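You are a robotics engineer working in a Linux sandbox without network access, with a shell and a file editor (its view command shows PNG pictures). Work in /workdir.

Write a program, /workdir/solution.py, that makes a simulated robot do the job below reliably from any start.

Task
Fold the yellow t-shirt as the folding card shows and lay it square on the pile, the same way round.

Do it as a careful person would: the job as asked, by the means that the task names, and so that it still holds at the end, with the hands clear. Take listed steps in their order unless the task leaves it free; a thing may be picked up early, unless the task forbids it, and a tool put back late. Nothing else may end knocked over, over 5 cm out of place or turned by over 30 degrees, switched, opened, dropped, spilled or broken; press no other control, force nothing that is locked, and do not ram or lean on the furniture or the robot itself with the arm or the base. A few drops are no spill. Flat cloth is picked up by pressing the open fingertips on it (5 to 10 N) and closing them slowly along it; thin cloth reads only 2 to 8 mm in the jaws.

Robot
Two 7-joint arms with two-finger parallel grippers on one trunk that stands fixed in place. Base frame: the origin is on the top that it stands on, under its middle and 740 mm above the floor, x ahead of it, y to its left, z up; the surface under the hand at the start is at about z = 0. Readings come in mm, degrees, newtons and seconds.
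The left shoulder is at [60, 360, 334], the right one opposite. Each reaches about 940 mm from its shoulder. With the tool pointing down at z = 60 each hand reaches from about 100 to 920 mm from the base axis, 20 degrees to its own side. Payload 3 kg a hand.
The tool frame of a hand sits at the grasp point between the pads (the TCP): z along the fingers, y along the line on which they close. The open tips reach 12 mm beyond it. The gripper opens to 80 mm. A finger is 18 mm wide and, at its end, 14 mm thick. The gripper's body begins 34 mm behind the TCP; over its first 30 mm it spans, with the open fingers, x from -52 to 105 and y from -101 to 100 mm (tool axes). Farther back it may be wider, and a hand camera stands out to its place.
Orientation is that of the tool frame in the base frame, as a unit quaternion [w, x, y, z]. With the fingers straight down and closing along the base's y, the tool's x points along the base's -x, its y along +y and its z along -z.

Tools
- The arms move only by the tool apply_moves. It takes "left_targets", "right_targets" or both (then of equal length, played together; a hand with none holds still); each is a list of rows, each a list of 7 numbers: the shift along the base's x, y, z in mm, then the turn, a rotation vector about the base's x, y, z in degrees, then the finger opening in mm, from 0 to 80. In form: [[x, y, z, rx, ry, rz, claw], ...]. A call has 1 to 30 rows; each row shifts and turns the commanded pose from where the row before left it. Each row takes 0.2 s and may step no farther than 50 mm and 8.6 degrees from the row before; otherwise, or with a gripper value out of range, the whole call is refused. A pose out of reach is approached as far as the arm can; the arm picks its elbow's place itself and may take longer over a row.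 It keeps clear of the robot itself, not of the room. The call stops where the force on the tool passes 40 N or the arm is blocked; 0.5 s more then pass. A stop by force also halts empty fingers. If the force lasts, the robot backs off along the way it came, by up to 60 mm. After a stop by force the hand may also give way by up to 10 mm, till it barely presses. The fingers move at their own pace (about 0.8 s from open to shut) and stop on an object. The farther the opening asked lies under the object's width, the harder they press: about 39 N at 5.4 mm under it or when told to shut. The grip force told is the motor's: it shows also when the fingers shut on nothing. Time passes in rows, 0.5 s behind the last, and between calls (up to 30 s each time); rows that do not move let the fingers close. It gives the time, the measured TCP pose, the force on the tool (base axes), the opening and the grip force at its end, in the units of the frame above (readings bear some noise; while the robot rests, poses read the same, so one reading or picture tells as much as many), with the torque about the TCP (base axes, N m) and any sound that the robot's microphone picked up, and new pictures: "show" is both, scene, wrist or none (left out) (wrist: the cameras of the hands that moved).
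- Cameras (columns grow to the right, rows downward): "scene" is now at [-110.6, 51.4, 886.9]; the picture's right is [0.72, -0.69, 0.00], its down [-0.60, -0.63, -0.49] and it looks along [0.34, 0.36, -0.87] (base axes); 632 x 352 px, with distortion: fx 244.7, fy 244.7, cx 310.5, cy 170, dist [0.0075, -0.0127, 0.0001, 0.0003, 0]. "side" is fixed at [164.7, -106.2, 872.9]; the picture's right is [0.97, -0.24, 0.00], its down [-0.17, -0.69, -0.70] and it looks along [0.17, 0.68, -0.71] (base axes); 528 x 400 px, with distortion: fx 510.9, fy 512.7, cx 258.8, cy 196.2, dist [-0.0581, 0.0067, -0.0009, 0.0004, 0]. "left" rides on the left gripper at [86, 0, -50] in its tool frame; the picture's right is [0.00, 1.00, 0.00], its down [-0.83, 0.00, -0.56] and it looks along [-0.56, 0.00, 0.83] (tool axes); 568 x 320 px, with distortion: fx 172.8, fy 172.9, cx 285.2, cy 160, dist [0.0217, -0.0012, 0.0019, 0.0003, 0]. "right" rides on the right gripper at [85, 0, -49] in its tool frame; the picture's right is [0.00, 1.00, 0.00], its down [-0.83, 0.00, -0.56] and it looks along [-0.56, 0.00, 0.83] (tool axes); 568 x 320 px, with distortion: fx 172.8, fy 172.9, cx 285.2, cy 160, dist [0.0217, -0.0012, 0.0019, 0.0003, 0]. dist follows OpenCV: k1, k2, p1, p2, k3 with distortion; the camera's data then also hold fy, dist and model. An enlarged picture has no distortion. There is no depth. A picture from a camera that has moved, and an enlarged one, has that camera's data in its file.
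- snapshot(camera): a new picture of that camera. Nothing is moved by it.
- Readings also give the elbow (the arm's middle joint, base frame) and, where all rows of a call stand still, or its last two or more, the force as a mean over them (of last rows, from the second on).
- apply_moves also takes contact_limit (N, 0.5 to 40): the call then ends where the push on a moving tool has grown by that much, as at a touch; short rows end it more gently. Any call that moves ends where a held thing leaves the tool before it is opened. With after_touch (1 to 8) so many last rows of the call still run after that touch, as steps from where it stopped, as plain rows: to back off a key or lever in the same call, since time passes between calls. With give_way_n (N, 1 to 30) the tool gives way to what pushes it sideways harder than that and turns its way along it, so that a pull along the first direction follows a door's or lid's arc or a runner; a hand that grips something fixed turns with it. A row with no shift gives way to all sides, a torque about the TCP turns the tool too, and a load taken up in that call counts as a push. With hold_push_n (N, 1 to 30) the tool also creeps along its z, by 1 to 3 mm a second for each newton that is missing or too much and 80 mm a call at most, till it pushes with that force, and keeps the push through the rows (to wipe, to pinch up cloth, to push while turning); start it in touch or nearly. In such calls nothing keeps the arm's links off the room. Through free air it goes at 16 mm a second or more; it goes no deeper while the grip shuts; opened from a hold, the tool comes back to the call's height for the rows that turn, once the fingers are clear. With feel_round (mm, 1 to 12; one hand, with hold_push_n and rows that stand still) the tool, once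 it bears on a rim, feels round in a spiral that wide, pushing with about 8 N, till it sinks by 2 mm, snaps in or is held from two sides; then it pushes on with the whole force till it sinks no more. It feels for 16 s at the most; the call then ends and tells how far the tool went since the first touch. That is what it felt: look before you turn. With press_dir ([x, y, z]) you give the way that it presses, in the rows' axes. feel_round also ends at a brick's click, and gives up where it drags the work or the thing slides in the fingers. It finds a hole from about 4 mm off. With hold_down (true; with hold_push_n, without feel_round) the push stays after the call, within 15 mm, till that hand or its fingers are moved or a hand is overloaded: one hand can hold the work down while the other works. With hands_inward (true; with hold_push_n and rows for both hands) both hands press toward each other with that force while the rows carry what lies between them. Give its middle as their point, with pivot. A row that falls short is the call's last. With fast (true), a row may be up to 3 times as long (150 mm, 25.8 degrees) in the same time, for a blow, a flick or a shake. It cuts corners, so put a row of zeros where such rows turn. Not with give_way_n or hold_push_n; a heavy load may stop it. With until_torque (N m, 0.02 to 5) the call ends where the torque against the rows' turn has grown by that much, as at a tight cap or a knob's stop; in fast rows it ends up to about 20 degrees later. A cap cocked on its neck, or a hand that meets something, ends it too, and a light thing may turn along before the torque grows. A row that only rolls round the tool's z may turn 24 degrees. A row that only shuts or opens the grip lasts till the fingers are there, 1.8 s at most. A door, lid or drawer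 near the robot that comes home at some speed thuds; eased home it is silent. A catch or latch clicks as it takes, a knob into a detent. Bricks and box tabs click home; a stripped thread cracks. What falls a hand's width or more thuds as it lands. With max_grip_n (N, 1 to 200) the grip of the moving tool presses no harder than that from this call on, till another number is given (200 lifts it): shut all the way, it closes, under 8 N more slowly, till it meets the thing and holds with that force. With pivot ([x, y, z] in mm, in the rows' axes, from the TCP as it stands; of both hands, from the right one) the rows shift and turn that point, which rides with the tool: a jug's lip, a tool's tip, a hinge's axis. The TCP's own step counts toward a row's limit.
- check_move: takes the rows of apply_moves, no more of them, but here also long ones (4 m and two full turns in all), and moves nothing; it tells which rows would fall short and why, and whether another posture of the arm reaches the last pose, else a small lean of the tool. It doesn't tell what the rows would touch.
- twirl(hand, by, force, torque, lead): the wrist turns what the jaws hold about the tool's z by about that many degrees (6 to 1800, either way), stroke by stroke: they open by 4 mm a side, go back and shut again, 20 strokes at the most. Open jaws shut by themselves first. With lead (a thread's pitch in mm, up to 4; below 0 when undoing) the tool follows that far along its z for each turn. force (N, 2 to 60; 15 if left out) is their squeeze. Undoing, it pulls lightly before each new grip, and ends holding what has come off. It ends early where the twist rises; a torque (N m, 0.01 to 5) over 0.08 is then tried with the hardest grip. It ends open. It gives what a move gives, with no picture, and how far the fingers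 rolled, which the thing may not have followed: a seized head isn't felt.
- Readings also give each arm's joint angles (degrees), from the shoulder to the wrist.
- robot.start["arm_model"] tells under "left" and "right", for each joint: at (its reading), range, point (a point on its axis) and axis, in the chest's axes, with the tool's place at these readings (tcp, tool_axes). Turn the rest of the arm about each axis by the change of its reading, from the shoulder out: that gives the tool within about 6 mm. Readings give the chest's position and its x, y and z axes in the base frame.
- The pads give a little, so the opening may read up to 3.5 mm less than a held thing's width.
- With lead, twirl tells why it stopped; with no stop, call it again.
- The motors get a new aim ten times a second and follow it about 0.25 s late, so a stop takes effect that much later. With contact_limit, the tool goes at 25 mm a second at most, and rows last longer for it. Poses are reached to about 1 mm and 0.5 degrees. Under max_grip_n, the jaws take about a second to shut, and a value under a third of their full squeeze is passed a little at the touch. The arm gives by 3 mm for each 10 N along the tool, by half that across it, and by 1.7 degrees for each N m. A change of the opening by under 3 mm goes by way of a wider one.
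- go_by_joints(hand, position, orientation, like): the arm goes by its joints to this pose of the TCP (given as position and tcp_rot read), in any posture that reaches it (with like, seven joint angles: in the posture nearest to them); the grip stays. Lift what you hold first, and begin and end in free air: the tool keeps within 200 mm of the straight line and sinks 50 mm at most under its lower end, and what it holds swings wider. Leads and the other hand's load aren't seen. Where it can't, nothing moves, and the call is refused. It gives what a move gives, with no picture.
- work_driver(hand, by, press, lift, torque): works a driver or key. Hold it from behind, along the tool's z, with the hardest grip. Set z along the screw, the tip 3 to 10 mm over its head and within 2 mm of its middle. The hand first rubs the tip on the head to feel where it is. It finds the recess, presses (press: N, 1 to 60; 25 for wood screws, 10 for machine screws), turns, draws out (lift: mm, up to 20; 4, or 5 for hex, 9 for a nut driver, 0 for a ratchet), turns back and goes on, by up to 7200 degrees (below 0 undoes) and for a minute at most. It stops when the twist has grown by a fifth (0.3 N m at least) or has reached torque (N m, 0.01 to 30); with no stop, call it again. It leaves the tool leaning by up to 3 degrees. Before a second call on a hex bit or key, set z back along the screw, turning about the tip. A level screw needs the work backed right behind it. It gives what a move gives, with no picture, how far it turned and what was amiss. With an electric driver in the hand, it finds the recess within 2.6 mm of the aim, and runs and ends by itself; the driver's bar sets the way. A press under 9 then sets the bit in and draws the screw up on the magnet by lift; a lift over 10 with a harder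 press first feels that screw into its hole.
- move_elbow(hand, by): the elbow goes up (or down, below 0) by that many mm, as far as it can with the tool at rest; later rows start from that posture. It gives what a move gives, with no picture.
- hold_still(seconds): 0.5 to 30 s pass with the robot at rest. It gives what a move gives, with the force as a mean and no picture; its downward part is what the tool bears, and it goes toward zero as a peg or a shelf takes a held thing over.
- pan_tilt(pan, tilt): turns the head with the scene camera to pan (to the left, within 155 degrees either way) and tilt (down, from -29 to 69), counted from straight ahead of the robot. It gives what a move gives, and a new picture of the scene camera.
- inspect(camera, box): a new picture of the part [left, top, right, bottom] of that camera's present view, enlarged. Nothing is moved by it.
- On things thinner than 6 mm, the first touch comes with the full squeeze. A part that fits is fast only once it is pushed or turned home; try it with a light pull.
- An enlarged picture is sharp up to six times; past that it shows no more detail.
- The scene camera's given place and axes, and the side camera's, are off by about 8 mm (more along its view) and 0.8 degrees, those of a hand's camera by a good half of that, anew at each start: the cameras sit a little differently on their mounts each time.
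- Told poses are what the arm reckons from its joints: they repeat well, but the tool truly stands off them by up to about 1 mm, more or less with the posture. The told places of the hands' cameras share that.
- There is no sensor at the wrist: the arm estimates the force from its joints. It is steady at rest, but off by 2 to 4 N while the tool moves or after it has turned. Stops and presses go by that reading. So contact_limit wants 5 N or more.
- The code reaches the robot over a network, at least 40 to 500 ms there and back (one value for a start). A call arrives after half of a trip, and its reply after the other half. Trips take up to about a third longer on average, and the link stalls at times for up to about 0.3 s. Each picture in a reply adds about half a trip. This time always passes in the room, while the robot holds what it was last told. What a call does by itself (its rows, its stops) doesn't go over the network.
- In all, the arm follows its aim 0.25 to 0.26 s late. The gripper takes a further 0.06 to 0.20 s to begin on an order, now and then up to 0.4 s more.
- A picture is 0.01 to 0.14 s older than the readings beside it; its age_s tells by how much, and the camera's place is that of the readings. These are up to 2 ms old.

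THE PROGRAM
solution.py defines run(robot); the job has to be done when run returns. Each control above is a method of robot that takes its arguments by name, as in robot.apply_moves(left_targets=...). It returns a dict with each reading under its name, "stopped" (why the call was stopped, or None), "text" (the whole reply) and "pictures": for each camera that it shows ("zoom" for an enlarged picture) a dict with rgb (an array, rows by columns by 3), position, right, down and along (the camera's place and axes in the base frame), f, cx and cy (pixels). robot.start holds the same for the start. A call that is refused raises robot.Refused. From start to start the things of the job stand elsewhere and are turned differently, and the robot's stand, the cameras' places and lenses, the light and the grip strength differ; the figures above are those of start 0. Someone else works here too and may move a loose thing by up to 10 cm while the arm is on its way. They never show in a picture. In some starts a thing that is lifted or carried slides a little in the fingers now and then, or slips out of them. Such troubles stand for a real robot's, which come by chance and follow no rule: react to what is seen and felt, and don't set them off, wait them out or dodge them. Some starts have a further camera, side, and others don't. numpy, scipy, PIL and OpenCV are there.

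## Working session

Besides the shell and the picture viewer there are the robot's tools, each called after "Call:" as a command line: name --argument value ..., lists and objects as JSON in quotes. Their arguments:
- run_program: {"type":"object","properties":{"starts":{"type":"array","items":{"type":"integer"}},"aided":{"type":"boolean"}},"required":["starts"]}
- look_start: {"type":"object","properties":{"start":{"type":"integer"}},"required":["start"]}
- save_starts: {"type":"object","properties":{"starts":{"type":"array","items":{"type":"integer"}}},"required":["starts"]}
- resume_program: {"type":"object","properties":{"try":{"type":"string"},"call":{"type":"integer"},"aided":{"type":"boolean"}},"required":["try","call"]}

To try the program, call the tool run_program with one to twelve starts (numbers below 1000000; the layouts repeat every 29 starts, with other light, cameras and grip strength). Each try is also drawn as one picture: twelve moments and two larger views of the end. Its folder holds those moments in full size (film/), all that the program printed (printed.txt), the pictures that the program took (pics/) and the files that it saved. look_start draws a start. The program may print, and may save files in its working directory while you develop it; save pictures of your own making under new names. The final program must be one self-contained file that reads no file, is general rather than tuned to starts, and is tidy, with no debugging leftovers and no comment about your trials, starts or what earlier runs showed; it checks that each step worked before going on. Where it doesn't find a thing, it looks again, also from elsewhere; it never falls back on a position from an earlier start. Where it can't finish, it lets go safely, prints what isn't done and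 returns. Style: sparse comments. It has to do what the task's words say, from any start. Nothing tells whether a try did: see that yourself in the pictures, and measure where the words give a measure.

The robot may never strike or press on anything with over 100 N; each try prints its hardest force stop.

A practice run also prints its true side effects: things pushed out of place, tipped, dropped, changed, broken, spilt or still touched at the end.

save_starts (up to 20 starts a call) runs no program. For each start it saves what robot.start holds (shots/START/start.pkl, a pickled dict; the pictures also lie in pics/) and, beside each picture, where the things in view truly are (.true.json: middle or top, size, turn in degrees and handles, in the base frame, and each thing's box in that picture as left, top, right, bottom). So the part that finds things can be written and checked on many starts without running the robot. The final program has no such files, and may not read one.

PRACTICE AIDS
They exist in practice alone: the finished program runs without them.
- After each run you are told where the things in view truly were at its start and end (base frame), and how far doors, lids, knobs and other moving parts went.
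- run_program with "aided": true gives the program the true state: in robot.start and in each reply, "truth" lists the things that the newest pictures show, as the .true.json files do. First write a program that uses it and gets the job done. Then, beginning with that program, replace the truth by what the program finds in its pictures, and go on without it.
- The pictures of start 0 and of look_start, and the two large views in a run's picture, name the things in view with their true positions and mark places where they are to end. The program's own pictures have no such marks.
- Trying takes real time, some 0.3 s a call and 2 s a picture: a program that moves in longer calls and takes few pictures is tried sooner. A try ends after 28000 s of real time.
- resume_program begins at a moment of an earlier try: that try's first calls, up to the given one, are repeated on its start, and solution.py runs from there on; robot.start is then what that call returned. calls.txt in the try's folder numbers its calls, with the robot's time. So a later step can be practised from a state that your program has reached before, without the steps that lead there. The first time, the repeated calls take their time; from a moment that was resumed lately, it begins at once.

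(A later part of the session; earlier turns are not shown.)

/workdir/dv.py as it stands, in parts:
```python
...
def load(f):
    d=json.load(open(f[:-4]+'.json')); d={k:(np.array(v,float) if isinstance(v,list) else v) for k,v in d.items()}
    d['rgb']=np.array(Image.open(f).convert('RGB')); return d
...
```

```bash
cd /workdir && cat lib4.py lib5.py e18.py k1.py ids.py | cut -c1-220
```

```text
PARK = {'left': [450, 340, 380], 'right': [450, -340, 380]}
def cross(a, b): return a[0] * b[1] - a[1] * b[0]

def outline(b, h, z):
    p = b.r.inspect(camera=h, box=[170, 25, 400, 245])['pictures']['zoom']
    im = p['rgb'].astype(float); m = (im[..., 0] > 1.7 * im[..., 2] + 10) & (im[..., 1] > .55 * im[..., 0]) & (im[..., 0] > 50)
    import cv2
    n, lab, st, _ = cv2.connectedComponentsWithStats(m.astype(np.uint8)); m = lab == 1 + np.argmax(st[1:, 4])
    v, u = np.nonzero(m)
    d = np.outer((u - p['cx']) / p['f'], p['right']) + np.outer((v - p['cy']) / p['f'], p['down']) + p['along']
    return (p['position'] + d * ((z - p['position'][2]) / d[:, 2:3]))[:, :2]

def see(b, tag, x, y, z, h='left'):
    p = b.pose(h)[0]
    if p[2] < 150: b.path(h, [(P3(p, 110), None), (P3(p * .7 + np.array([x, y, 0]) * .3, 200), None)])
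    jump(b, h, [x, y, 400], 0, [0, 25, 0])
    if b.gap[h] < 80: b.grip(h, [80])
    r = b.r.inspect(camera=h, box=[280, 100, 290, 110])
    b.s['truth'] = r.get('truth'); t = truth(b)
    if t: note(tag, b.s['clock'], [list(map(int, c)) for c in t['own_corners']], t['neck'], t['top_z'])
    return t, outline(b, h, z)

def box(P, U, V):
    u = P @ U; v = P @ V
    r = *np.percentile(u, [.5, 99.5]), *np.percentile(v, [.5, 99.5])
    note('  box', round(r[1] - r[0]), round(r[3] - r[2]), np.round((r[0] + r[1]) / 2 * U + (r[2] + r[3]) / 2 * V))
    return r

def arc(b, A, D, pts, rel=70):
    R0 = {h: b.pose(h)[1] for h in A}; ax = np.array([-D[1], D[0], 0])
    b.both([{h: (P3(A[h] + D * s, z), rv(ax * l) @ R0[h]) for h in A} for s, z, l in pts], step=22)
    b.grips(list(A), [rel, rel])
    b.both([{h: (b.pose(h)[0] + [*(D * 25), 45], None) for h in A}], step=25)

def sideflip(b, lane, x0, top, drop, zr=(26, 30)):
    G = {'left': dict(e=W(18, 166), n=V0, yaw=yaw_for(V0, 0), depth=34, gap=38), 'right': dict(e=W(343, 250), n=V0, yaw=yaw_for(V0, 0), depth=36, gap=40)}
    A = firm(b, G)
    v = {h: (A[h] - O) @ V0 for h in H}; u = {h: (A[h] - O) @ U for h in H}
    d = v['right'] - v['left']; du = u['right'] - u['left']; L = np.hypot(d, du) - 2
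    def Q(yl, zl, yr, zr, l=0, x=x0):
        dx = min(np.sqrt(L ** 2 - (yl - yr) ** 2 - (zl - zr) ** 2), du)
        return {'left': ([x, lane + yl, zl], down(0, [l, 0, 0])), 'right': ([x + dx, lane + yr, zr], down(0, [l, 0, 0]))}
    P = lambda y, z, l, x=x0: Q(y, z - d, y, z, l, x)
    b.both([P(150 - lane, 115, 0, 225), P(100 - lane, 300, 10), P(170, top - 15, 25), P(240, top, 30)], step=35)
    b.both([P(240 - drop[0], top - drop[1], 30), P(90, 335, 25), P(-50, 200, 10), Q(-100, 72, -100, 155), Q(-75, 55, -40, 110), Q(-45, zr[0] + 8, 15, zr[1] + 30), Q(-34, zr[0], 44, zr[1])], step=25)
    b.grips(H, [50, 50])
    b.both([{h: (b.pose(h)[0] + [0, 5, 70], None) for h in H}])

def pinch3(b, G, push=9):
    """hands already above"""
    C = {h: g['e'] + g['n'] * (g['gap'] / 2 - g['depth']) for h, g in G.items()}
    R = {h: rv(np.array([-g['n'][1], g['n'][0], 0]) * g.get('lean', 0)) @ down(g['yaw']) for h, g in G.items()}
    for h in G: b.gap[h] = G[h]['gap']
    z = {h: G[h].get('z', 17) for h in G}
    b.both([{h: (P3(C[h], z[h] + 45), R[h]) for h in G}, {h: (P3(C[h], z[h]), None) for h in G}], step=45)
    b.play({h: [[0] * 6 + [G[h]['gap']]] * 4 for h in G}, hold_push_n=push)
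    z0 = [b.s[h + '_position'][2] for h in G]
    k = 3
    rows = {h: [[*(-g['n'] * g['gap'] / 2 / k * g.get('slide', 1)), 0, 0, 0, 0, g['gap'] * (1 - (i + 1) / k)] for i in range(k)] + [[0] * 7] * 2 for h, g in G.items()}
    for h in G: b.gap[h] = 0
    b.play(rows, hold_push_n=push)
    note('  shut', z0, [b.s[h + '_finger_gap'] for h in G])
    return {h: b.pose(h)[0][:2] for h in G}

def firm(b, G):
    for k in range(3):
        A = pinch3(b, G)
        if all(b.s[h + '_finger_gap'] > 1.5 for h in G): return A
        b.play({h: [[*(g['n'] * 8), 0, 0, 0, 0, 30], [*(g['n'] * 8), 0, 0, 0, 0, 40], [0, 0, 40, 0, 0, 0, 40]] for h, g in G.items()})
        for h in G: G[h]['depth'] += 4; G[h]['gap'] += 4
    return A

def nearfar(b, pl, pr):
    b.both([{'left': ([330, 200, 250], down(0)), 'right': ([520, -100, 300], down(0))}, {'left': (P3(pl, 120), None), 'right': ([540, 60, 200], None)}, {'left': (P3(pl, 80), None), 'right': (P3(pr, 100), None)}], step=45

def away(b):
    p = {h: b.pose(h)[0] for h in H}
    b.both([{h: (P3(p[h], 130), None) for h in H}, {'left': (P3(p['left'] + [20, 40, 0], 200), down(0)), 'right': ([540, -250, 330], down(0))}, {'left': ([400, 150, 330], None), 'right': (PARK['right'], None)}], step=45)

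def flip5(b, lane, x0, c):
    nearfar(b, W(18, 150), W(343, 230))
    G = {'left': dict(e=W(18, 166), n=V0, yaw=yaw_for(V0, 0), depth=34, gap=38), 'right': dict(e=W(343, 250), n=V0, yaw=yaw_for(V0, 0), depth=36, gap=40)}
    A = firm(b, G)
    v = {h: (A[h] - O) @ V0 for h in H}; u = {h: (A[h] - O) @ U for h in H}
    d = v['right'] - v['left']; du = u['right'] - u['left']; L = np.hypot(d, du) - c.get('slack', 2)
    def Q(sl, zl, sr, zr, l=0, x=x0, free=False):
        dx = np.sqrt(L ** 2 - (sl - sr) ** 2 - (zl - zr) ** 2)
        if not free: dx = min(dx, du)
        return {'left': ([x, lane - sl, zl], down(0, [l, 0, 0])), 'right': ([x + dx, lane - sr, zr], down(0, [l, 0, 0]))}
    P = lambda s, z, l, t: Q(s, z - d * (1 - t), s, z, l, free=True)
    t = c['tilt']; top = c['top']; s0 = c['s0']
    b.both([P(lane - 150, 115, 0, 0), P(lane - 100, 300, 10, t), P(s0 + 65, top, 25, t), P(s0, top, 30, t)], step=35)
    segs = [P(s, z, 30 * min(1, z / 400), t * k) for s, z, k in c['lay']]
    segs += [Q(*q) for q in c['end']]
    b.both(segs, step=c.get('step', 25))
    b.grips(H, [50, 50])
    b.both([{h: (b.pose(h)[0] + [0, 5, 70], None) for h in H}])

def edge(P, U, V, us, hi):
    u = P @ U; v = P @ V
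    return np.array([np.percentile(v[np.abs(u - a) < 6], 99.7 if hi else .3) for a in us])

def frame(P, ang=0):
    for k in range(2):
        U = dirv(ang); V = dirv(ang + 90); u0 = np.percentile(P @ U, .5)
        us = u0 + np.arange(40, 380, 20.); f = np.polyfit(us, edge(P, U, V, us, 0), 1)
        ang += np.degrees(np.arctan(f[0]))
    U = dirv(ang); V = dirv(ang + 90); u0 = np.percentile(P @ U, .5)
    us = u0 + np.arange(40, 380, 20.)
    return ang, U, V, u0, np.median(edge(P, U, V, us, 0))

def flip6(b, lane, x0, c):
    nearfar(b, W(18, 150), W(343, 230))
    G = {'left': dict(e=W(18, 166), n=V0, yaw=yaw_for(V0, 0), depth=34, gap=38), 'right': dict(e=W(343, 250), n=V0, yaw=yaw_for(V0, 0), depth=36, gap=40)}
    A = firm(b, G)
    v = {h: (A[h] - O) @ V0 for h in H}; u = {h: (A[h] - O) @ U for h in H}
    d = v['right'] - v['left']; du = u['right'] - u['left']; L = np.hypot(d, du) - c.get('slack', 1)
    def Q(sl, zl, sr, zr, l=0, x=x0, free=False):
        dx = np.sqrt(L ** 2 - (sl - sr) ** 2 - (zl - zr) ** 2)
        if not free: dx = min(dx, du)
        return {'left': ([x, lane - sl, zl], down(0, [l, 0, 0])), 'right': ([x + dx, lane - sr, zr], down(0, [l, 0, 0]))}
    P = lambda s, z, l, t: Q(s, z - d * (1 - t), s, z, l, free=True)
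    t = c['tilt']; top = c['top']; s0 = c['s0']
    b.both([P(lane - 150, 115, 0, 0), P(lane - 130, 280, 10, t), P(s0 + 40, top - 20, 25, t), P(s0, top, 30, t)], step=35)
    segs = [P(s, z, 30 * min(1, z / 400), t * k) for s, z, k in [(s0 + 60, top - 5, 1), (-75, 335, .6), (20, 245, .2)]]
    segs += [Q(105, 62, 105, 155), Q(75, 50, 35, 95), Q(46, 26, -40, 32)]
    b.both(segs, step=c.get('step', 25))
    b.grips(H, [50, 50])
    b.both([{h: (b.pose(h)[0] + [0, 5, 70], None) for h in H}])

def second(b, P, style, wd=186):
    ang, U, V, u0, v0 = frame(P)
    u = P @ U - u0; v = P @ V - v0
    side = edge(P, U, V, u0 + np.array([25., 120, 220]), 1) - v0
    m = (u > 290) & (u < 380); vt = np.percentile(v[m], 99.8); ut = np.mean(u[m & (v > vt - 10)])
    top = u > u.max() - 14
    note('  axis', round(ang, 1), 'len', round(u.max()), 'side', side.round(), 'tip', round(ut), round(vt), 'collar', round((v[top].min() + v[top].max()) / 2), round(np.ptp(v[top])), 'fold', (edge(P, U, V, u0 + np.array(
    X = lambda a, c: (u0 + a) * U + (v0 + c) * V
    uh = np.percentile(u[(v > side[0] - 40) & (v < side[0])], .3)
    k = X(uh + 18, side[0]); tip = X(ut, vt)
    dep = style.get('dep', 34)
    nearfar(b, k - V * 15, tip - V * 15)
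    A = firm(b, {'left': dict(e=k, n=V, yaw=yaw_for(V, 0), depth=dep, gap=dep + 4), 'right': dict(e=tip, n=V, yaw=yaw_for(V, 0), depth=36, gap=40)})
    l = style['l']
    fold2(b, A, {h: mirror(A[h], X(0, wd - 8 * (h == 'left')), V) for h in A}, {'left': dict(z=l[2], lean=l[0], dyaw=0), 'right': dict(z=l[3], lean=l[1], dyaw=0), 'rel': 'plain', 'k': .7})
    away(b)
    t, P = see(b, 'strip', 500, 0, 10)
    ang, U, V, u0, v0 = frame(P); us = u0 + np.array([15., 100, 200, 300, 390])
    note('  width', (edge(P, U, V, us, 1) - edge(P, U, V, us, 0)).round(), 'top', t['top_z'])
    return t, P

def flip7(b, lane, x0, c):
    e, n, dep = {'tip': (W(343, 250), V0, 36), 'mid': (W(372, 207), N(45), 34)}[c.get('at', 'tip')]
    nearfar(b, W(18, 150), e - V0 * 20)
    G = {'left': dict(e=W(18, 166), n=V0, yaw=yaw_for(V0, 0), depth=34, gap=38), 'right': dict(e=e, n=n, yaw=yaw_for(n, 0), depth=dep, gap=dep + 4)}
    A = firm(b, G)
    yw = {h: G[h]['yaw'] - 4.1 for h in H}
    v = {h: (A[h] - O) @ V0 for h in H}; u = {h: (A[h] - O) @ U for h in H}
    d = v['right'] - v['left']; du = u['right'] - u['left']; L = np.hypot(d, du) - 1
    th = c['th']; xs = x0 + du
    def P(s, z, l, t):
        dz = d * (1 - t)
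        return {'left': ([xs - np.sqrt(L ** 2 - dz ** 2), lane - s, z - dz], down(yw['left'], [l, 0, 0])), 'right': ([xs, lane - s, z], down(yw['right'], [l, 0, 0]))}
    U2 = dirv(th); D2 = dirv(th - 90); piv = np.array([xs, lane - 105])
    def Q(sl, zl, sr, zr):
        dx = min(du, np.sqrt(L ** 2 - (sl - sr) ** 2 - (zl - zr) ** 2))
        return {'left': (P3(piv + D2 * (sl - 105) - U2 * du, zl), down(yw['left'] + th)), 'right': (P3(piv + D2 * (sr - 105) - U2 * (du - dx), zr), down(yw['right'] + th))}
    t = c['tilt']; tl = c['lift']; top = c['top']; s0 = c['s0']; sh = 214 - v['right']
    b.both([P(lane - 170, 115, 0, tl * .5), P(lane - 130, 260, 10, tl), P(s0 + 70, top - 50, 25, tl), P(s0, top, 30, (t + tl) / 2)], step=35)
    segs = [P(s, z, 30 * min(1, z / 400), t) for s, z in [(s0 + 50, top - 15), (-80, 335 - sh), (105, 175 - sh)]]
    if c.get('whip'):
        b.both([P(s0 + 130, top - 5, 25, t), P(-20, 290, 20, t)], step=c['whip'], turn=20, fast=True); segs = segs[2:]
    segs += [Q(105, 57, 105, 165 - sh), Q(70, 50, 45 + sh / 2, 105 - sh / 2), Q(24, 26, -26 + sh, 32)]
    b.both(segs, step=c.get('step', 25))
    b.grips(H, [50, 50])
    b.both([{h: (b.pose(h)[0] + [0, 5, 70], None) for h in H}])

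def halve(b, P, shift=150, end=0):
    ang, U, V, u0, v0 = frame(P); us = u0 + np.array([100., 200, 300])
    vm = np.mean(edge(P, U, V, us, 1) + edge(P, U, V, us, 0)) / 2
    ut = {h: edge(P, V, U, [vm + S[h] * 74], 1)[0] for h in H}
    b.both([{'left': ([520, 190, 200], down(-60)), 'right': ([520, -190, 200], down(60))}], step=45)
    A = firm(b, {h: dict(e=ut[h] * U + (vm + S[h] * 76) * V, n=U, yaw=yaw_for(U, -90 * S[h]), depth=36, gap=44) for h in H})
    R0 = {h: b.pose(h)[1] for h in A}; ax = np.array([U[1], -U[0], 0]); um = np.mean([A[h] @ U for h in H])
    pts = [(um - u0, 60, 0), (265 + shift, 200, 0), (215 + shift, 200, 8), (140 + shift, 145, 20), (60 + shift, 95, 30), (end + shift, 62, 30)]
    b.both([{h: (P3(A[h] + U * (u0 + s - um), z), rv(ax * l) @ R0[h]) for h in A} for s, z, l in pts], step=22)
    b.grips(H, [70, 70])
    b.both([{h: (b.pose(h)[0] + [*(-U * 20), 50], None) for h in A}], step=25)
    b.both([{'left': ([450, 180, 280], down(-45)), 'right': ([450, -220, 280], down(45))}, {'left': ([480, 100, 350], down(0)), 'right': (PARK['right'], down(0))}], step=45)

def rect(P, near):
    import cv2
    a = cv2.minAreaRect(P.astype(np.float32))[2]; ang = near + (a - near + 45) % 90 - 45; U = dirv(ang); V = dirv(ang + 90)
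    note('  ang', round(ang))
    return ang, U, V, box(P, U, V)

def hemfold(b, P, reach, lean):
    ang, U, V, u0, v0 = frame(P); us = u0 + np.array([20., 60])
    hi, lo = edge(P, U, V, us, 1).mean(), edge(P, U, V, us, 0).mean(); vm = (hi + lo) / 2
    us = u0 + np.array([330., 380]); vc = np.mean(edge(P, U, V, us, 1) + edge(P, U, V, us, 0)) / 2
    ut = {h: edge(P, V, U, [vm + S[h] * 74], 0)[0] for h in H}
    un_ = edge(P, V, U, [vc], 1)[0]
    b.both([{'left': ([330, 150, 200], down(-70)), 'right': ([330, -190, 200], down(70))}], step=45)
    A = firm(b, {h: dict(e=ut[h] * U + (vm + S[h] * 75) * V, n=-U, yaw=yaw_for(U, -90 * S[h]), depth=32, gap=38) for h in H})
    cc = {h: dict(z=55, lean=lean, dyaw=0) for h in A}; cc['rel'] = 'plain'
    fold2(b, A, {h: (un_ + reach) * U + (vc + S[h] * 75) * V for h in A}, cc)
    b.both([{'left': ([520, 180, 280], down(-45)), 'right': ([520, -220, 280], down(45))}, {'left': ([480, 100, 350], down(0)), 'right': (PARK['right'], down(0))}], step=45)
    return ang

def thick(b, e, n, yaw, depth, lean=4, out=8):
    jump(b, 'left', P3(e, 200), yaw)
    return pinch3(b, {'left': dict(e=e, n=n, yaw=yaw, depth=depth, gap=depth + out, lean=lean, z=22)}, push=13)['left']

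def twist(b, m, y0, y1, to=None):
    jump(b, 'left', P3(m, 200), y0)
    b.go('left', P3(m, 24))
    b.grip('left', [80] * 4, hold_push_n=9)
    d = (to - m) / 24 if to is not None else (0, 0)
    b.play({'left': [[float(d[0]), float(d[1]), 0, 0, 0, (y1 - y0) / 24, 80]] * 24}, hold_push_n=9)
    b.go('left', b.pose('left')[0] + [0, 0, 80])

def run(robot):
    b = Bot(robot)
    i = ST.index(start_id(robot)); lane = -30
    c = dict(lift=[.6, .8][i % 2], tilt=[.35, .5][i // 2 % 2], top=[435, 450, 425][i // 4], at='mid')
    note(*c.values()); c['th'] = 13 * c['tilt']; c['s0'] = -270
    park(b)
    flip7(b, lane, 235, c)
    away(b)
    t, P = see(b, 'flipped', 500, 0, 3)
    t, P = second(b, P, dict(l=(30, 40, 45, 55), dep=32), 191)
    pc = np.array([342., 416]); D = dirv(78); F = dirv(-12)
    if i < 7:
        ang = hemfold(b, P, [-30, -40][i % 2], 25)
        t, P = see(b, 'halved', 600, 0, 20); note('top', t['top_z'])
        ang, U, V, (u0, u1, v0, v1) = rect(P, ang); vm = (v0 + v1) / 2
        ue = edge(P, V, U, [vm], 1)[0]; ax = np.array([-F[1], F[0], 0])
        if i < 5:
            dep = [45, 60, 70, 60, 45][i]; yaw = ang - 90
            A = thick(b, ue * U + vm * V, U, yaw, dep, lean=[4, 4, 4, 0, 0][i])
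        else:
            dep = 25; yaw = ang - 180
            jump(b, 'left', P3(ue * U + vm * V, 200), yaw)
            A = pinch3(b, {'left': dict(e=(ue - [25, 40][i - 5]) * U + vm * V, n=V, yaw=yaw, depth=39, gap=78, z=22, slide=0)}, push=13)['left']
        ln = A @ U - u0; note('len', round(ln))
        b.path('left', [(P3(A - U * 25, 80), down(yaw)), (P3(A - U * (ln - 40), ln), None), (P3(A - U * (ln - 30), ln + 50), None)], step=25)
        b.r.snapshot(camera='right')
        y2 = yaw + 180 - ang - 12; near = pc - F * 100
        b.path('left', [(P3([420, 200], ln + 90), down(yaw + 90)), (P3(pc + F * 20, ln + 90), down(y2, -ax * 10)), (P3(near, ln + 75), down(y2, ax * 20))], step=25)
        b.r.snapshot(camera='scene'); b.r.snapshot(camera='left')
        b.path('left', [(P3(near, ln + 45), None), (P3(near + F * (ln - 14) * .5, 54 + ln * .6), down(y2, ax * 10)), (P3(near + F * (ln - 14), 72), down(y2))], step=18)
        b.r.inspect(camera='left', box=[100, 0, 468, 320])
        b.grip('left', [80, 80])
    else:
        halve(b, P, 150, [0, -10][i % 2])
        t, P = see(b, 'halved', 560, 0, 20); note('top', t['top_z'])
        ang, U, V, (u0, u1, v0, v1) = rect(P, 0); m = (u0 + u1) / 2 * U + (v0 + v1) / 2 * V
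        kind = ['side', 'side', 'corner', 'corner', 'crease'][i - 7]
        a1 = {'side': -12, 'corner': -12, 'crease': -80}[kind]
        twist(b, m, ang - 180, a1, np.array([{'side': 330, 'corner': 430, 'crease': 480}[kind], 120.]))
        t, P = see(b, 'spun', 520, 100, 20); note('top', t['top_z'])
        ang, U, V, (u0, u1, v0, v1) = rect(P, a1); um = (u0 + u1) / 2; vm = (v0 + v1) / 2
        if kind == 'side':
            A = thick(b, (um + 12) * U + v1 * V, V, ang, [40, 50][i - 7], lean=[4, 10][i - 7]); end = pc + D * 68 + F * 12; L = [110, 175][i - 7]
            pts = [(P3(A + V * 10, 70), None), (P3(pc - D * 100 + F * 12, L), down(-12)), (P3(pc - D * 50 + F * 12, L + 10), None), (P3(end - D * 35, 110), None), (P3(end, 70), None)]
        elif kind == 'corner':
            n = un(V * 189 - U * 222); k = P[np.argmax(P @ n)]; N2 = un(D * 189 - F * 222)
            A = thick(b, k, n, ang + 50, [50, 65][i - 9]); end = pc + N2 * 105
            pts = [(P3(A + n * 10, 70), None), (P3(pc - N2 * 130, 130), down(38)), (P3(pc - N2 * 30, 150), None), (P3(end - N2 * 40, 110), None), (P3(end, 72), None)]
        else:
            A = thick(b, u0 * U + vm * V, -U, ang + 90, 50); end = pc - F * 85; ax = np.array([-F[1], F[0], 0])
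            pts = [(P3(A - U * 10, 80), None), (P3(pc + F * 110 - D * 90, 170), down(25)), (P3(pc + F * 95 - D * 20, 190), down(60)), (P3(pc + F * 50, 190), down(78)), (P3(end + F * 45, 130), down(78, ax * 10)), (P3(end,
        b.path('left', pts, step=18)
        b.r.inspect(camera='left', box=[100, 0, 468, 320])
        b.grip('left', [80, 80])
    b.go('left', b.pose('left')[0] + [15, 0, 70])
    t, P = see(b, 'placed', 440, 400, 60); note('top', t['top_z'])
    rect(P, -12)

import pickle
def run(robot):
    b = Bot(robot); D = []
    rng = np.random.default_rng(int(robot.start['left_position'][0] * 10))
    for rows in ([[0, -100, 0, 0, 0, 0, 80], [0, 0, -100, 0, 0, 30, 80]], [[-500, -200, 0, 0, 0, 0, 80], [0, 0, 100, 0, 0, 0, 80]]):
        r = robot.check_move(left_targets=rows); note({k: v for k, v in r.items() if k != 'pictures'})
    park(b)
    note(b.s['text'])
    for h in H:
        for k in range(14):
            p, R = b.pose(h); q0 = b.s[h + '_joint angles']
            az = rng.uniform(-70, 40 if h == 'left' else 10) * S[h]; r = rng.uniform(260, 560)
            q = P3(BASE[h] + dirv(az) * r, rng.uniform(300, 420))
            Q = down(az + S[h] * rng.uniform(-150, 60), [*rng.uniform(-25, 25, 2), 0])
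            if k % 4 == 3:
                b.s = robot.move_elbow(hand=h, by=float(rng.choice([-60, 100]))); D.append((h, 'elbow', q0, b.s[h + '_joint angles'], b.s['text'][:300])); continue
            for f in (.34, .5, 1):
                p, R = b.pose(h); q0 = b.s[h + '_joint angles']
                w = Rot.from_matrix(Q @ R.T).as_rotvec(degrees=True) * f
                b.go(h, p + (q - p) * f, rv(w) @ R)
                D.append((h, 'move', q0, b.s[h + '_joint angles'], p, R, *b.pose(h), b.s[h + '_elbow'], b.s['stopped'] or ('short' in b.s['text'])))
        park(b)
    pickle.dump(D, open('D.pkl', 'wb'))

IDS = {"[[322.4, 437.9, 331.8], [235.7, 438.0, 382.1], [470.8, 63.8, 339.9]]": 0, "[[403.5, 523.0, 299.3], [315.9, 522.9, 349.0], [493.9, 117.7, 333.2]]": 1, "[[527.2, 263.6, 288.0], [441.4, 263.5, 338.4], [481.7, -270.2
def start_id(robot):
    s = robot.start
    return IDS.get(str([s["left_position"], s["pictures"]["left"]["position"].tolist(), s["pictures"]["right"]["position"].tolist()]), -1)
```

View /workdir/start0/pics/000_scene.png

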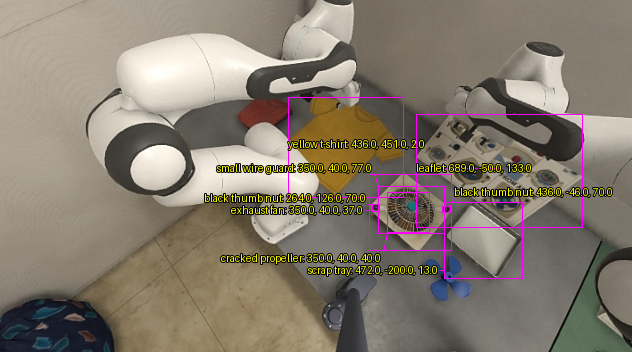

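```bash
cd /workdir && cat dv.py vz.py vv.py l2.sh lay.py | cut -c1-240; ls runs | tail -40; ls shots/1 shots/1/pics; python lay.py
```

```text
import json, glob, numpy as np, cv2
from PIL import Image
def load(f):
    d=json.load(open(f[:-4]+'.json')); d={k:(np.array(v,float) if isinstance(v,list) else v) for k,v in d.items()}
    d['rgb']=np.array(Image.open(f).convert('RGB')); return d
def project(p,P):
    q=np.asarray(P,float)-p['position']
    z=q@p['along']; z=np.where(z>1,z,np.nan); x=q@p['right']/z; y=q@p['down']/z
    if 'dist' in p:
        k1,k2,p1,p2,k3=p['dist']; r2=x*x+y*y; r2=np.where(r2<5,r2,np.nan); s=1+k1*r2+k2*r2**2+k3*r2**3
        x,y=x*s+2*p1*x*y+p2*(r2+2*x*x), y*s+p1*(r2+2*y*y)+2*p2*x*y
    return np.stack([p['cx']+p['f']*x,p['cy']+p.get('fy',p['f'])*y],-1)
def top(p,x0,x1,y0,y1,z=2,res=1.0,grid=50):
    xs=np.arange(x1,x0,-res); ys=np.arange(y1,y0,-res)
    X,Y=np.meshgrid(xs,ys,indexing='ij')
    uv=np.nan_to_num(project(p,np.stack([X,Y,np.full_like(X,z)],-1)),nan=-10).astype(np.float32)
    im=cv2.remap(p['rgb'],uv[...,0],uv[...,1],cv2.INTER_CUBIC)
    if grid:
        for x in range(int(np.ceil(x0/grid))*grid,int(x1),grid):
            for y in range(int(np.ceil(y0/grid))*grid,int(y1),grid):
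                cv2.circle(im,(int((y1-y)/res),int((x1-x)/res)),1,(0,255,255),-1)
            if x%100==0: cv2.putText(im,str(x),(0,int((x1-x)/res)+4),0,0.35,(255,255,255))
        for y in range(int(np.ceil(y0/100))*100,int(y1),100): cv2.putText(im,str(y),(int((y1-y)/res)-10,10),0,0.35,(255,255,255))
    return im
def sheet(ims,out,cols=3,w=None,labels=None):
    if w: ims=[cv2.resize(i,(w,int(i.shape[0]*w/i.shape[1])),interpolation=cv2.INTER_AREA) for i in ims]
    H=max(i.shape[0] for i in ims); W=max(i.shape[1] for i in ims); rows=-(-len(ims)//cols)
    S=np.zeros((H*rows,W*min(cols,len(ims)),3),np.uint8)
    for k,i in enumerate(ims):
        i=np.ascontiguousarray(i).copy()
        if labels: cv2.putText(i,str(labels[k]),(4,i.shape[0]-6),0,0.45,(0,255,0),1)
        S[k//cols*H:k//cols*H+i.shape[0],k%cols*W:k%cols*W+i.shape[1]]=i
    Image.fromarray(S).save(out)
import sys
from dv import *
def runs(run):
    return sorted(glob.glob(f'runs/{run}_start*'),key=lambda d:int(d.split('start')[1]))
def views(d):
    out=[]
    for f in sorted(glob.glob(d+'/pics/*zoom.png')):
        p=load(f)
        if p['along'][2]<-0.97 and p['position'][2]>300 and p['f']<1500: out.append(p)
    return out
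if __name__=='__main__':
    ims=[];lab=[]
    box=eval(sys.argv[4]) if len(sys.argv)>4 else (170,690,-270,270,2.1)
    for d in runs(sys.argv[1]):
        v=views(d)
        for k in map(int,sys.argv[2].split(',')):
            ims.append(top(v[k],*box[:4],res=box[4],z=8,grid=0) if k<len(v) else np.zeros((9,9,3),np.uint8)); lab.append(d.split('start')[1]+':%d'%k)
    sheet(ims,'pics/s.png',int(sys.argv[3]) if len(sys.argv)>3 else 6,labels=lab)
import sys
from vz import *
# usage: vv.py RUN 'k:cx,cy,half,z;...' cols px
ims=[];lab=[]
for d in runs(sys.argv[1]):
    v=views(d)
    for spec in sys.argv[2].split(';'):
        k,r=spec.split(':'); k=int(k); cx,cy,hf,z=map(float,r.split(','))
        ims.append(top(v[k],cx-hf,cx+hf,cy-hf,cy+hf,res=2*hf/int(sys.argv[4]),z=z,grid=0) if -len(v)<=k<len(v) else np.zeros((9,9,3),np.uint8)); lab.append(d.split('start')[1]+':%d'%k)
sheet(ims,'pics/s.png',int(sys.argv[3]),labels=lab)
for d in $(ls -d runs/$1_start* | sort -V); do echo "== ${d#*start} $(grep -v "${2:-flipped\|strip\|shut}" $d/log.txt | cut -c1-${3:-130} | tr '\n' '|' | tr -s ' ')"; grep -i -A3 'traceback' $d/printed.txt | tail -3; done
from dv import *
ims=[];lab=[]
res=5.0
def px(x,y): return (int((1000-y)/res),int((850-x)/res))
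names={}
for s in range(29):
    th={}
    for f in glob.glob(f'shots/{s}/pics/*.true.json'):
        for t in json.load(open(f))['things']: th[t['name']+str(t['centre'])]=t
    im=np.full((190,320,3),60,np.uint8)
    for c,col in (((60,360),(255,255,255)),((60,-360),(0,255,255))):
        cv2.circle(im,px(*c),int(800/res),col,1); cv2.circle(im,px(*c),int(80/res),col,-1)
    for t in th.values():
        names[t['name']]=names.get(t['name'],0)+1
        if 'own_corners' in t: P=np.array(t['own_corners'])[:,:2]; P=np.array([P[0],P[1],P[2],t['neck'][:2],P[3]]); col=(230,200,0)
        elif 'size' in t:
            a=np.radians(t['yaw']); R=np.array([[np.cos(a),-np.sin(a)],[np.sin(a),np.cos(a)]])
            P=np.array(t['centre'][:2])+(np.array([[1,1],[1,-1],[-1,-1],[-1,1]])*np.array(t['size'][:2])/2)@R.T
            col=(220,40,40) if 'red' in t['name'] else (40,40,220) if 'blue' in t['name'] else (200,200,200)
        else: continue
        cv2.polylines(im,[np.array([px(*p) for p in P],np.int32)],True,col,1)
    ims.append(im); lab.append(s)
sheet(ims,'pics/s.png',6,labels=lab); print(names)
021_start99
022_start12
022_start128
022_start157
022_start186
022_start215
022_start244
022_start273
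022_start302
022_start331
022_start41
022_start70
022_start99
023_start12
023_start128
023_start157
023_start186
023_start215
023_start244
023_start273
023_start302
023_start331
023_start41
023_start70
023_start99
024_start12
024_start128
024_start157
024_start186
024_start215
024_start244
024_start273
024_start302
024_start331
024_start41
024_start70
024_start99
025_start1
025_start21
025_start9
shots/1:
pics
start.pkl

shots/1/pics:
000_left.json
000_left.png
000_left.true.json
000_right.json
000_right.png
000_right.true.json
000_scene.json
000_scene.png
000_scene.true.json
000_side.json
000_side.png
000_side.true.json
{'yellow t-shirt': 29, 'leaflet': 27, 'black thumb nut': 53, 'small wire guard': 29, 'spinner nut': 15, 'cracked propeller': 29, 'exhaust fan': 29, 'scrap tray': 4, 'folded red t-shirt': 23, 'folded blue t-shirt': 22, 'folding card': 27}
```

View /workdir/pics/s.png

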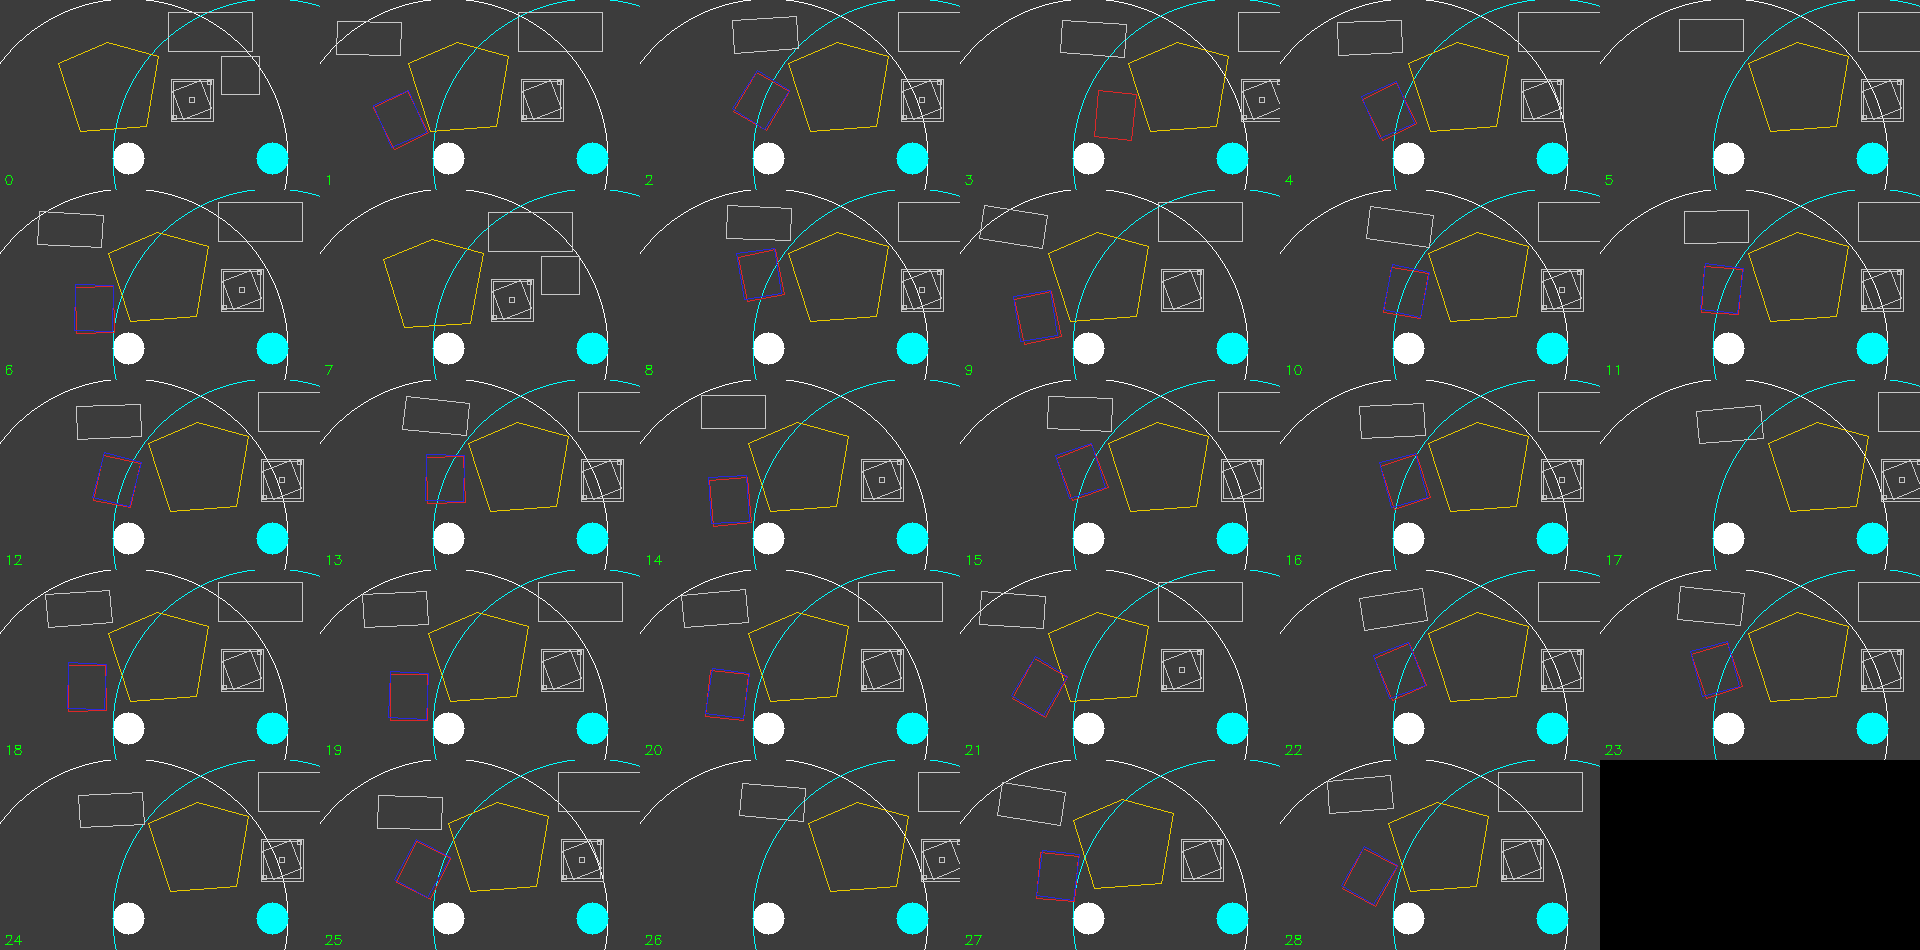

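```bash
cd /workdir && head -c 2500 runs/025_start9/log.txt; python -c "
import pickle,numpy as np
np.set_printoptions(precision=3,suppress=True,linewidth=200)
s=pickle.load(open('shots/12/start.pkl','rb'))
print(s.keys())
for h in ('left','right'):
    m=s['arm_model'][h]
    for k,v in m.items(): print(h,k,np.array(v).tolist())
D=pickle.load(open('runs/025_start9/D.pkl','rb'))
for d in D[:24]:
    print(d[0],d[1],d[2],d[3],(d[6].round(),d[8],str(d[9])[:50]) if d[1]=='move' else d[4][:100])
"
```

```text
{'stopped': None, 'text': 'every row is in reach', 'every row is in reach': ''}
{'stopped': None, 'text': 'left hand would fall short: row 1, 2 (row 1: joint 2, 4 at its end (1 is at the shoulder); short by 356.0 mm and 0.0 degrees; another posture of the arm reaches the last pose)', 'left hand would fall short': 'row 1, 2 (row 1: joint 2, 4 at its end (1 is at the shoulder); short by 356.0 mm and 0.0 degrees; another posture of the arm reaches the last pose)'}
clock: 7.0
left_position: [450.1, 339.9, 379.8]
left_tcp_rot: [-0.001, 0.001, 1.0, 0.0]
left_contact_force: [-0.5, 0.3, -1.1]
left_wrist_torque: [-0.08, -0.05, -0.07]
left_finger_gap: 79.9
left_grasp_force: 0.0
left_joint angles: [2.6, -29.7, 0.3, 141.0, 0.2, 68.8, 2.7]
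left_elbow: [-24.9, 363.0, 649.1]
right_position: [450.5, -338.8, 379.6]
right_tcp_rot: [-0.001, -0.002, 1.0, -0.001]
right_contact_force: [-0.8, -0.2, 0.6]
right_wrist_torque: [0.04, -0.03, -0.13]
right_finger_gap: 79.9
right_grasp_force: 0.2
right_joint angles: [3.1, -29.5, 0.1, 140.9, -0.1, 68.8, 3.0]
right_elbow: [-23.9, -364.1, 649.9]
chest position: [0.0, 0.0, 334.0]
chest axes: [[1.0, 0.0, 0.0], [0.0, 1.0, 0.0], [0.0, 0.0, 1.0]]
   !! 88.6 ['right hand out of reach, approached as far as the arm can: row 4 (row 4: joint 7 at its end (1 is at the shoulder); short by 15.0 mm and 8.0 degrees)'] [-24.8, 364.0, 649.2] [-143.9, -110.9, 388.1]
   !! 89.7 ['right hand out of reach, approached as far as the arm can: row 1 (row 1: joint 7 at its end (1 is at the shoulder); short by 4.0 mm and 7.0 degrees)'] [-24.8, 364.0, 649.2] [-145.0, -110.9, 388.0]
   !! 90.7 ['right hand out of reach, approached as far as the arm can: row 1 (row 1: joint 7 at its end (1 is at the shoulder); short by 5.0 mm and 8.0 degrees)'] [-24.8, 364.0, 649.2] [-145.0, -110.9, 388.0]
   !! 91.7 ['right hand out of reach, approached as far as the arm can: row 1 (row 1: joint 7 at its end (1 is at the shoulder); short by 5.0 mm and 8.0 degrees)'] [-24.8, 364.0, 649.2] [-145.0, -110.9, 388.0]
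   !! 92.8 ["right hand out of reach, approached as far as the arm can: row 1 (row 1: the arm would meet the robot's body; short by 11.0 mm and 7.0 degrees)"] [-24.8, 364.0, 649.2] [-145.0, -110.9, 388.0]
   !! 93.8 ["right hand out of reach, approached as far as the arm can: row 1 (row 1: the arm would meet the robot's body; short by 12.0 mm and 8.0 degrees)"] [-24.8, 364.0, 649.2] [-145.0, -110.9, 388.0]
   !! 94.8 ["right hand out of reach, approached as far as the arm can: dict_keys(['stopped', 'text', 'clock', 'left_position', 'left_tcp_rot', 'left_contact_force', 'left_wrist_torque', 'left_finger_gap', 'left_grasp_force', 'left_joint angles', 'left_elbow', 'right_position', 'right_tcp_rot', 'right_contact_force', 'right_wrist_torque', 'right_finger_gap', 'right_grasp_force', 'right_joint angles', 'right_elbow', 'chest position', 'chest axes', 'pictures', 'arm_model'])
left at [4.82, -5.41, 4.16, 123.46, 0.44, 61.94, 8.75]
left range [[-164.0, 164.0], [-99.0, 99.0], [-164.0, 164.0], [6.0, 174.0], [-164.0, 164.0], [-33.0, 179.0], [-209.0, 119.0]]
left point [[60.0, 360.0, 0.0], [60.0, 360.0, 0.0], [30.3, 362.5, 314.6], [111.5, 349.7, 322.4], [484.6, 291.6, 214.5], [484.6, 291.6, 214.5], [571.6, 278.2, 107.5]]
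left axis [[0.0, 0.0, -1.0], [0.0841, 0.9965, 0.0], [0.0939, -0.0079, -0.9956], [0.1557, 0.9878, 0.0068], [-0.8722, 0.1343, 0.4704], [0.1522, 0.9884, 0.0], [0.0, 0.0, 1.0]]
left slides [False, False, False, False, False, False, False]
left tcp [571.6, 278.2, 7.5]
left tool_axes [[-1.0, 0.0001, 0.0], [0.0001, 1.0, 0.0], [0.0, 0.0, -1.0]]
right at [9.58, 8.72, 6.13, 114.19, -1.13, 57.14, 16.21]
right range [[-164.0, 164.0], [-99.0, 99.0], [-164.0, 164.0], [6.0, 174.0], [-164.0, 164.0], [-33.0, 179.0], [-209.0, 119.0]]
right point [[60.0, -360.0, 0.0], [60.0, -360.0, 0.0], [107.2, -352.0, 312.4], [185.7, -329.8, 300.0], [538.8, -228.6, 160.9], [538.8, -228.6, 160.9], [623.3, -204.1, 53.9]]
right axis [[0.0, 0.0, 1.0], [-0.1664, 0.9861, 0.0], [0.1494, 0.0252, 0.9885], [-0.2696, 0.9628, 0.0162], [0.8065, 0.2349, -0.5425], [-0.2799, 0.96, -0.0003], [0.0001, -0.0003, -1.0]]
right slides [False, False, False, False, False, False, False]
right tcp [623.3, -204.1, -46.1]
right tool_axes [[-1.0, -0.0007, -0.0001], [-0.0007, 1.0, -0.0003], [0.0001, -0.0003, -1.0]]
left move [2.6, -29.7, 0.3, 141.0, 0.2, 68.8, 2.7] [14.9, -15.0, 1.4, 128.8, -5.8, 76.3, -41.3] (array([481., 256., 363.]), [57.0, 358.9, 661.1], 'False')
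left move [14.9, -15.0, 1.4, 128.8, -5.8, 76.3, -41.3] [22.2, -3.1, 5.5, 118.6, -14.9, 78.5, -85.9] (array([512., 176., 346.]), [117.0, 328.0, 654.0], 'False')
left move [22.2, -3.1, 5.5, 118.6, -14.9, 78.5, -85.9] [25.7, 5.2, 10.1, 112.3, -23.5, 72.7, -132.8] (array([543.,  96., 330.]), [152.0, 300.0, 641.0], 'False')
left move [25.7, 5.2, 10.1, 112.3, -23.5, 72.7, -132.8] [19.1, -10.8, 3.3, 130.2, -7.0, 67.8, -128.8] (array([492., 204., 328.]), [78.7, 348.0, 660.0], 'False')
left move [19.1, -10.8, 3.3, 130.2, -7.0, 67.8, -128.8] [12.4, -23.8, -7.1, 142.7, 4.7, 68.3, -127.3] (array([442., 307., 327.]), [10.9, 380.9, 656.1], 'False')
left move [12.4, -23.8, -7.1, 142.7, 4.7, 68.3, -127.3] [2.8, -31.8, -19.6, 149.1, 10.3, 72.3, -125.6] (array([394., 409., 324.]), [-39.3, 392.9, 644.0], 'False')
left move [2.8, -31.8, -19.6, 149.1, 10.3, 72.3, -125.6] [11.6, -28.6, -4.1, 143.3, 9.1, 74.8, -110.6] (array([411., 283., 349.]), [-16.1, 382.1, 651.1], 'False')
left move [11.6, -28.6, -4.1, 143.3, 9.1, 74.8, -110.6] [18.4, -15.6, 8.0, 126.9, 5.2, 82.8, -97.1] (array([426., 159., 375.]), [49.9, 351.0, 660.0], 'False')
left move [18.4, -15.6, 8.0, 126.9, 5.2, 82.8, -97.1] [24.7, 4.3, 16.8, 100.7, -2.4, 97.4, -86.8] (array([442.,  37., 399.]), [143.0, 295.0, 642.9], 'False')
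left elbow [24.7, 4.3, 16.8, 100.7, -2.4, 97.4, -86.8] [-32.3, 38.7, 94.4, 98.7, -30.3, 106.7, -61.2] clock: 27.4
left_position: [442.6, 36.9, 399.4]
left_tcp_rot: [-0.183, 0.884, 0.425, -0.064]
left_co
left move [-32.3, 38.7, 94.4, 98.7, -30.3, 106.7, -61.2] [-76.7, 34.5, 111.5, 117.7, -20.1, 105.0, -20.4] (array([430., 218., 384.]), [170.0, 491.9, 611.0], 'False')
left move [-76.7, 34.5, 111.5, 117.7, -20.1, 105.0, -20.4] [-111.4, 38.7, 118.8, 126.4, -21.1, 102.8, 17.0] (array([418., 394., 368.]), [67.1, 541.9, 605.0], 'False')
left move [-111.4, 38.7, 118.8, 126.4, -21.1, 102.8, 17.0] [-135.4, 35.7, 116.1, 125.9, -25.4, 93.4, 48.9] (array([404., 570., 353.]), [2.0, 522.0, 612.0], 'False')
left move [-135.4, 35.7, 116.1, 125.9, -25.4, 93.4, 48.9] [-131.2, 39.5, 128.7, 136.7, -30.7, 84.9, 47.3] (array([431., 453., 347.]), [2.0, 524.1, 611.2], 'False')
left move [-131.2, 39.5, 128.7, 136.7, -30.7, 84.9, 47.3] [-121.6, 36.3, 135.5, 140.8, -34.9, 75.9, 45.6] (array([456., 340., 342.]), [36.0, 509.1, 623.1], 'False')
left move [-121.6, 36.3, 135.5, 140.8, -34.9, 75.9, 45.6] [-110.8, 26.9, 138.7, 139.4, -39.5, 65.4, 41.2] (array([482., 223., 335.]), [80.2, 462.1, 644.1], 'False')
left move [-110.8, 26.9, 138.7, 139.4, -39.5, 65.4, 41.2] [-123.2, 61.6, 137.9, 160.3, -56.8, 65.6, 10.4] (array([415., 316., 337.]), [-30.0, 599.0, 538.0], 'False')
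left move [-123.2, 61.6, 137.9, 160.3, -56.8, 65.6, 10.4] [-143.4, 93.6, 130.6, 169.8, -54.3, 74.3, -41.6] (array([350., 408., 340.]), [-158.8, 600.0, 367.9], 'False')
left move [-143.4, 93.6, 130.6, 169.8, -54.3, 74.3, -41.6] [-163.2, 98.3, 123.4, 163.1, -38.6, 85.2, -98.4] (array([284., 499., 341.]), [-225.9, 517.9, 333.0], 'False')
left elbow [-163.2, 98.3, 123.4, 163.1, -38.6, 85.2, -98.4] [-163.2, 98.2, 123.6, 163.0, -38.7, 85.2, -98.1] clock: 48.3
left_position: [283.4, 499.8, 341.0]
left_tcp_rot: [0.26, 0.753, 0.604, 0.018]
left_cont
left move [-163.2, 98.2, 123.6, 163.0, -38.7, 85.2, -98.1] [-157.3, 79.4, 124.2, 159.1, -38.5, 75.0, -70.0] (array([332., 507., 329.]), [-191.9, 539.9, 438.0], 'False')
left move [-157.3, 79.4, 124.2, 159.1, -38.5, 75.0, -70.0] [-148.0, 65.0, 121.0, 151.6, -36.6, 71.4, -42.7] (array([379., 514., 316.]), [-129.7, 562.1, 506.2], 'False')
left move [-148.0, 65.0, 121.0, 151.6, -36.6, 71.4, -42.7] [-139.5, 48.3, 115.7, 142.3, -27.1, 69.0, -21.2] (array([425., 522., 303.]), [-53.0, 553.9, 570.9], 'False')
left move [-139.5, 48.3, 115.7, 142.3, -27.1, 69.0, -21.2] [-128.8, 38.4, 117.9, 131.7, -29.5, 75.8, -24.0] (array([474., 505., 342.]), [13.0, 535.1, 606.0], 'False')
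```

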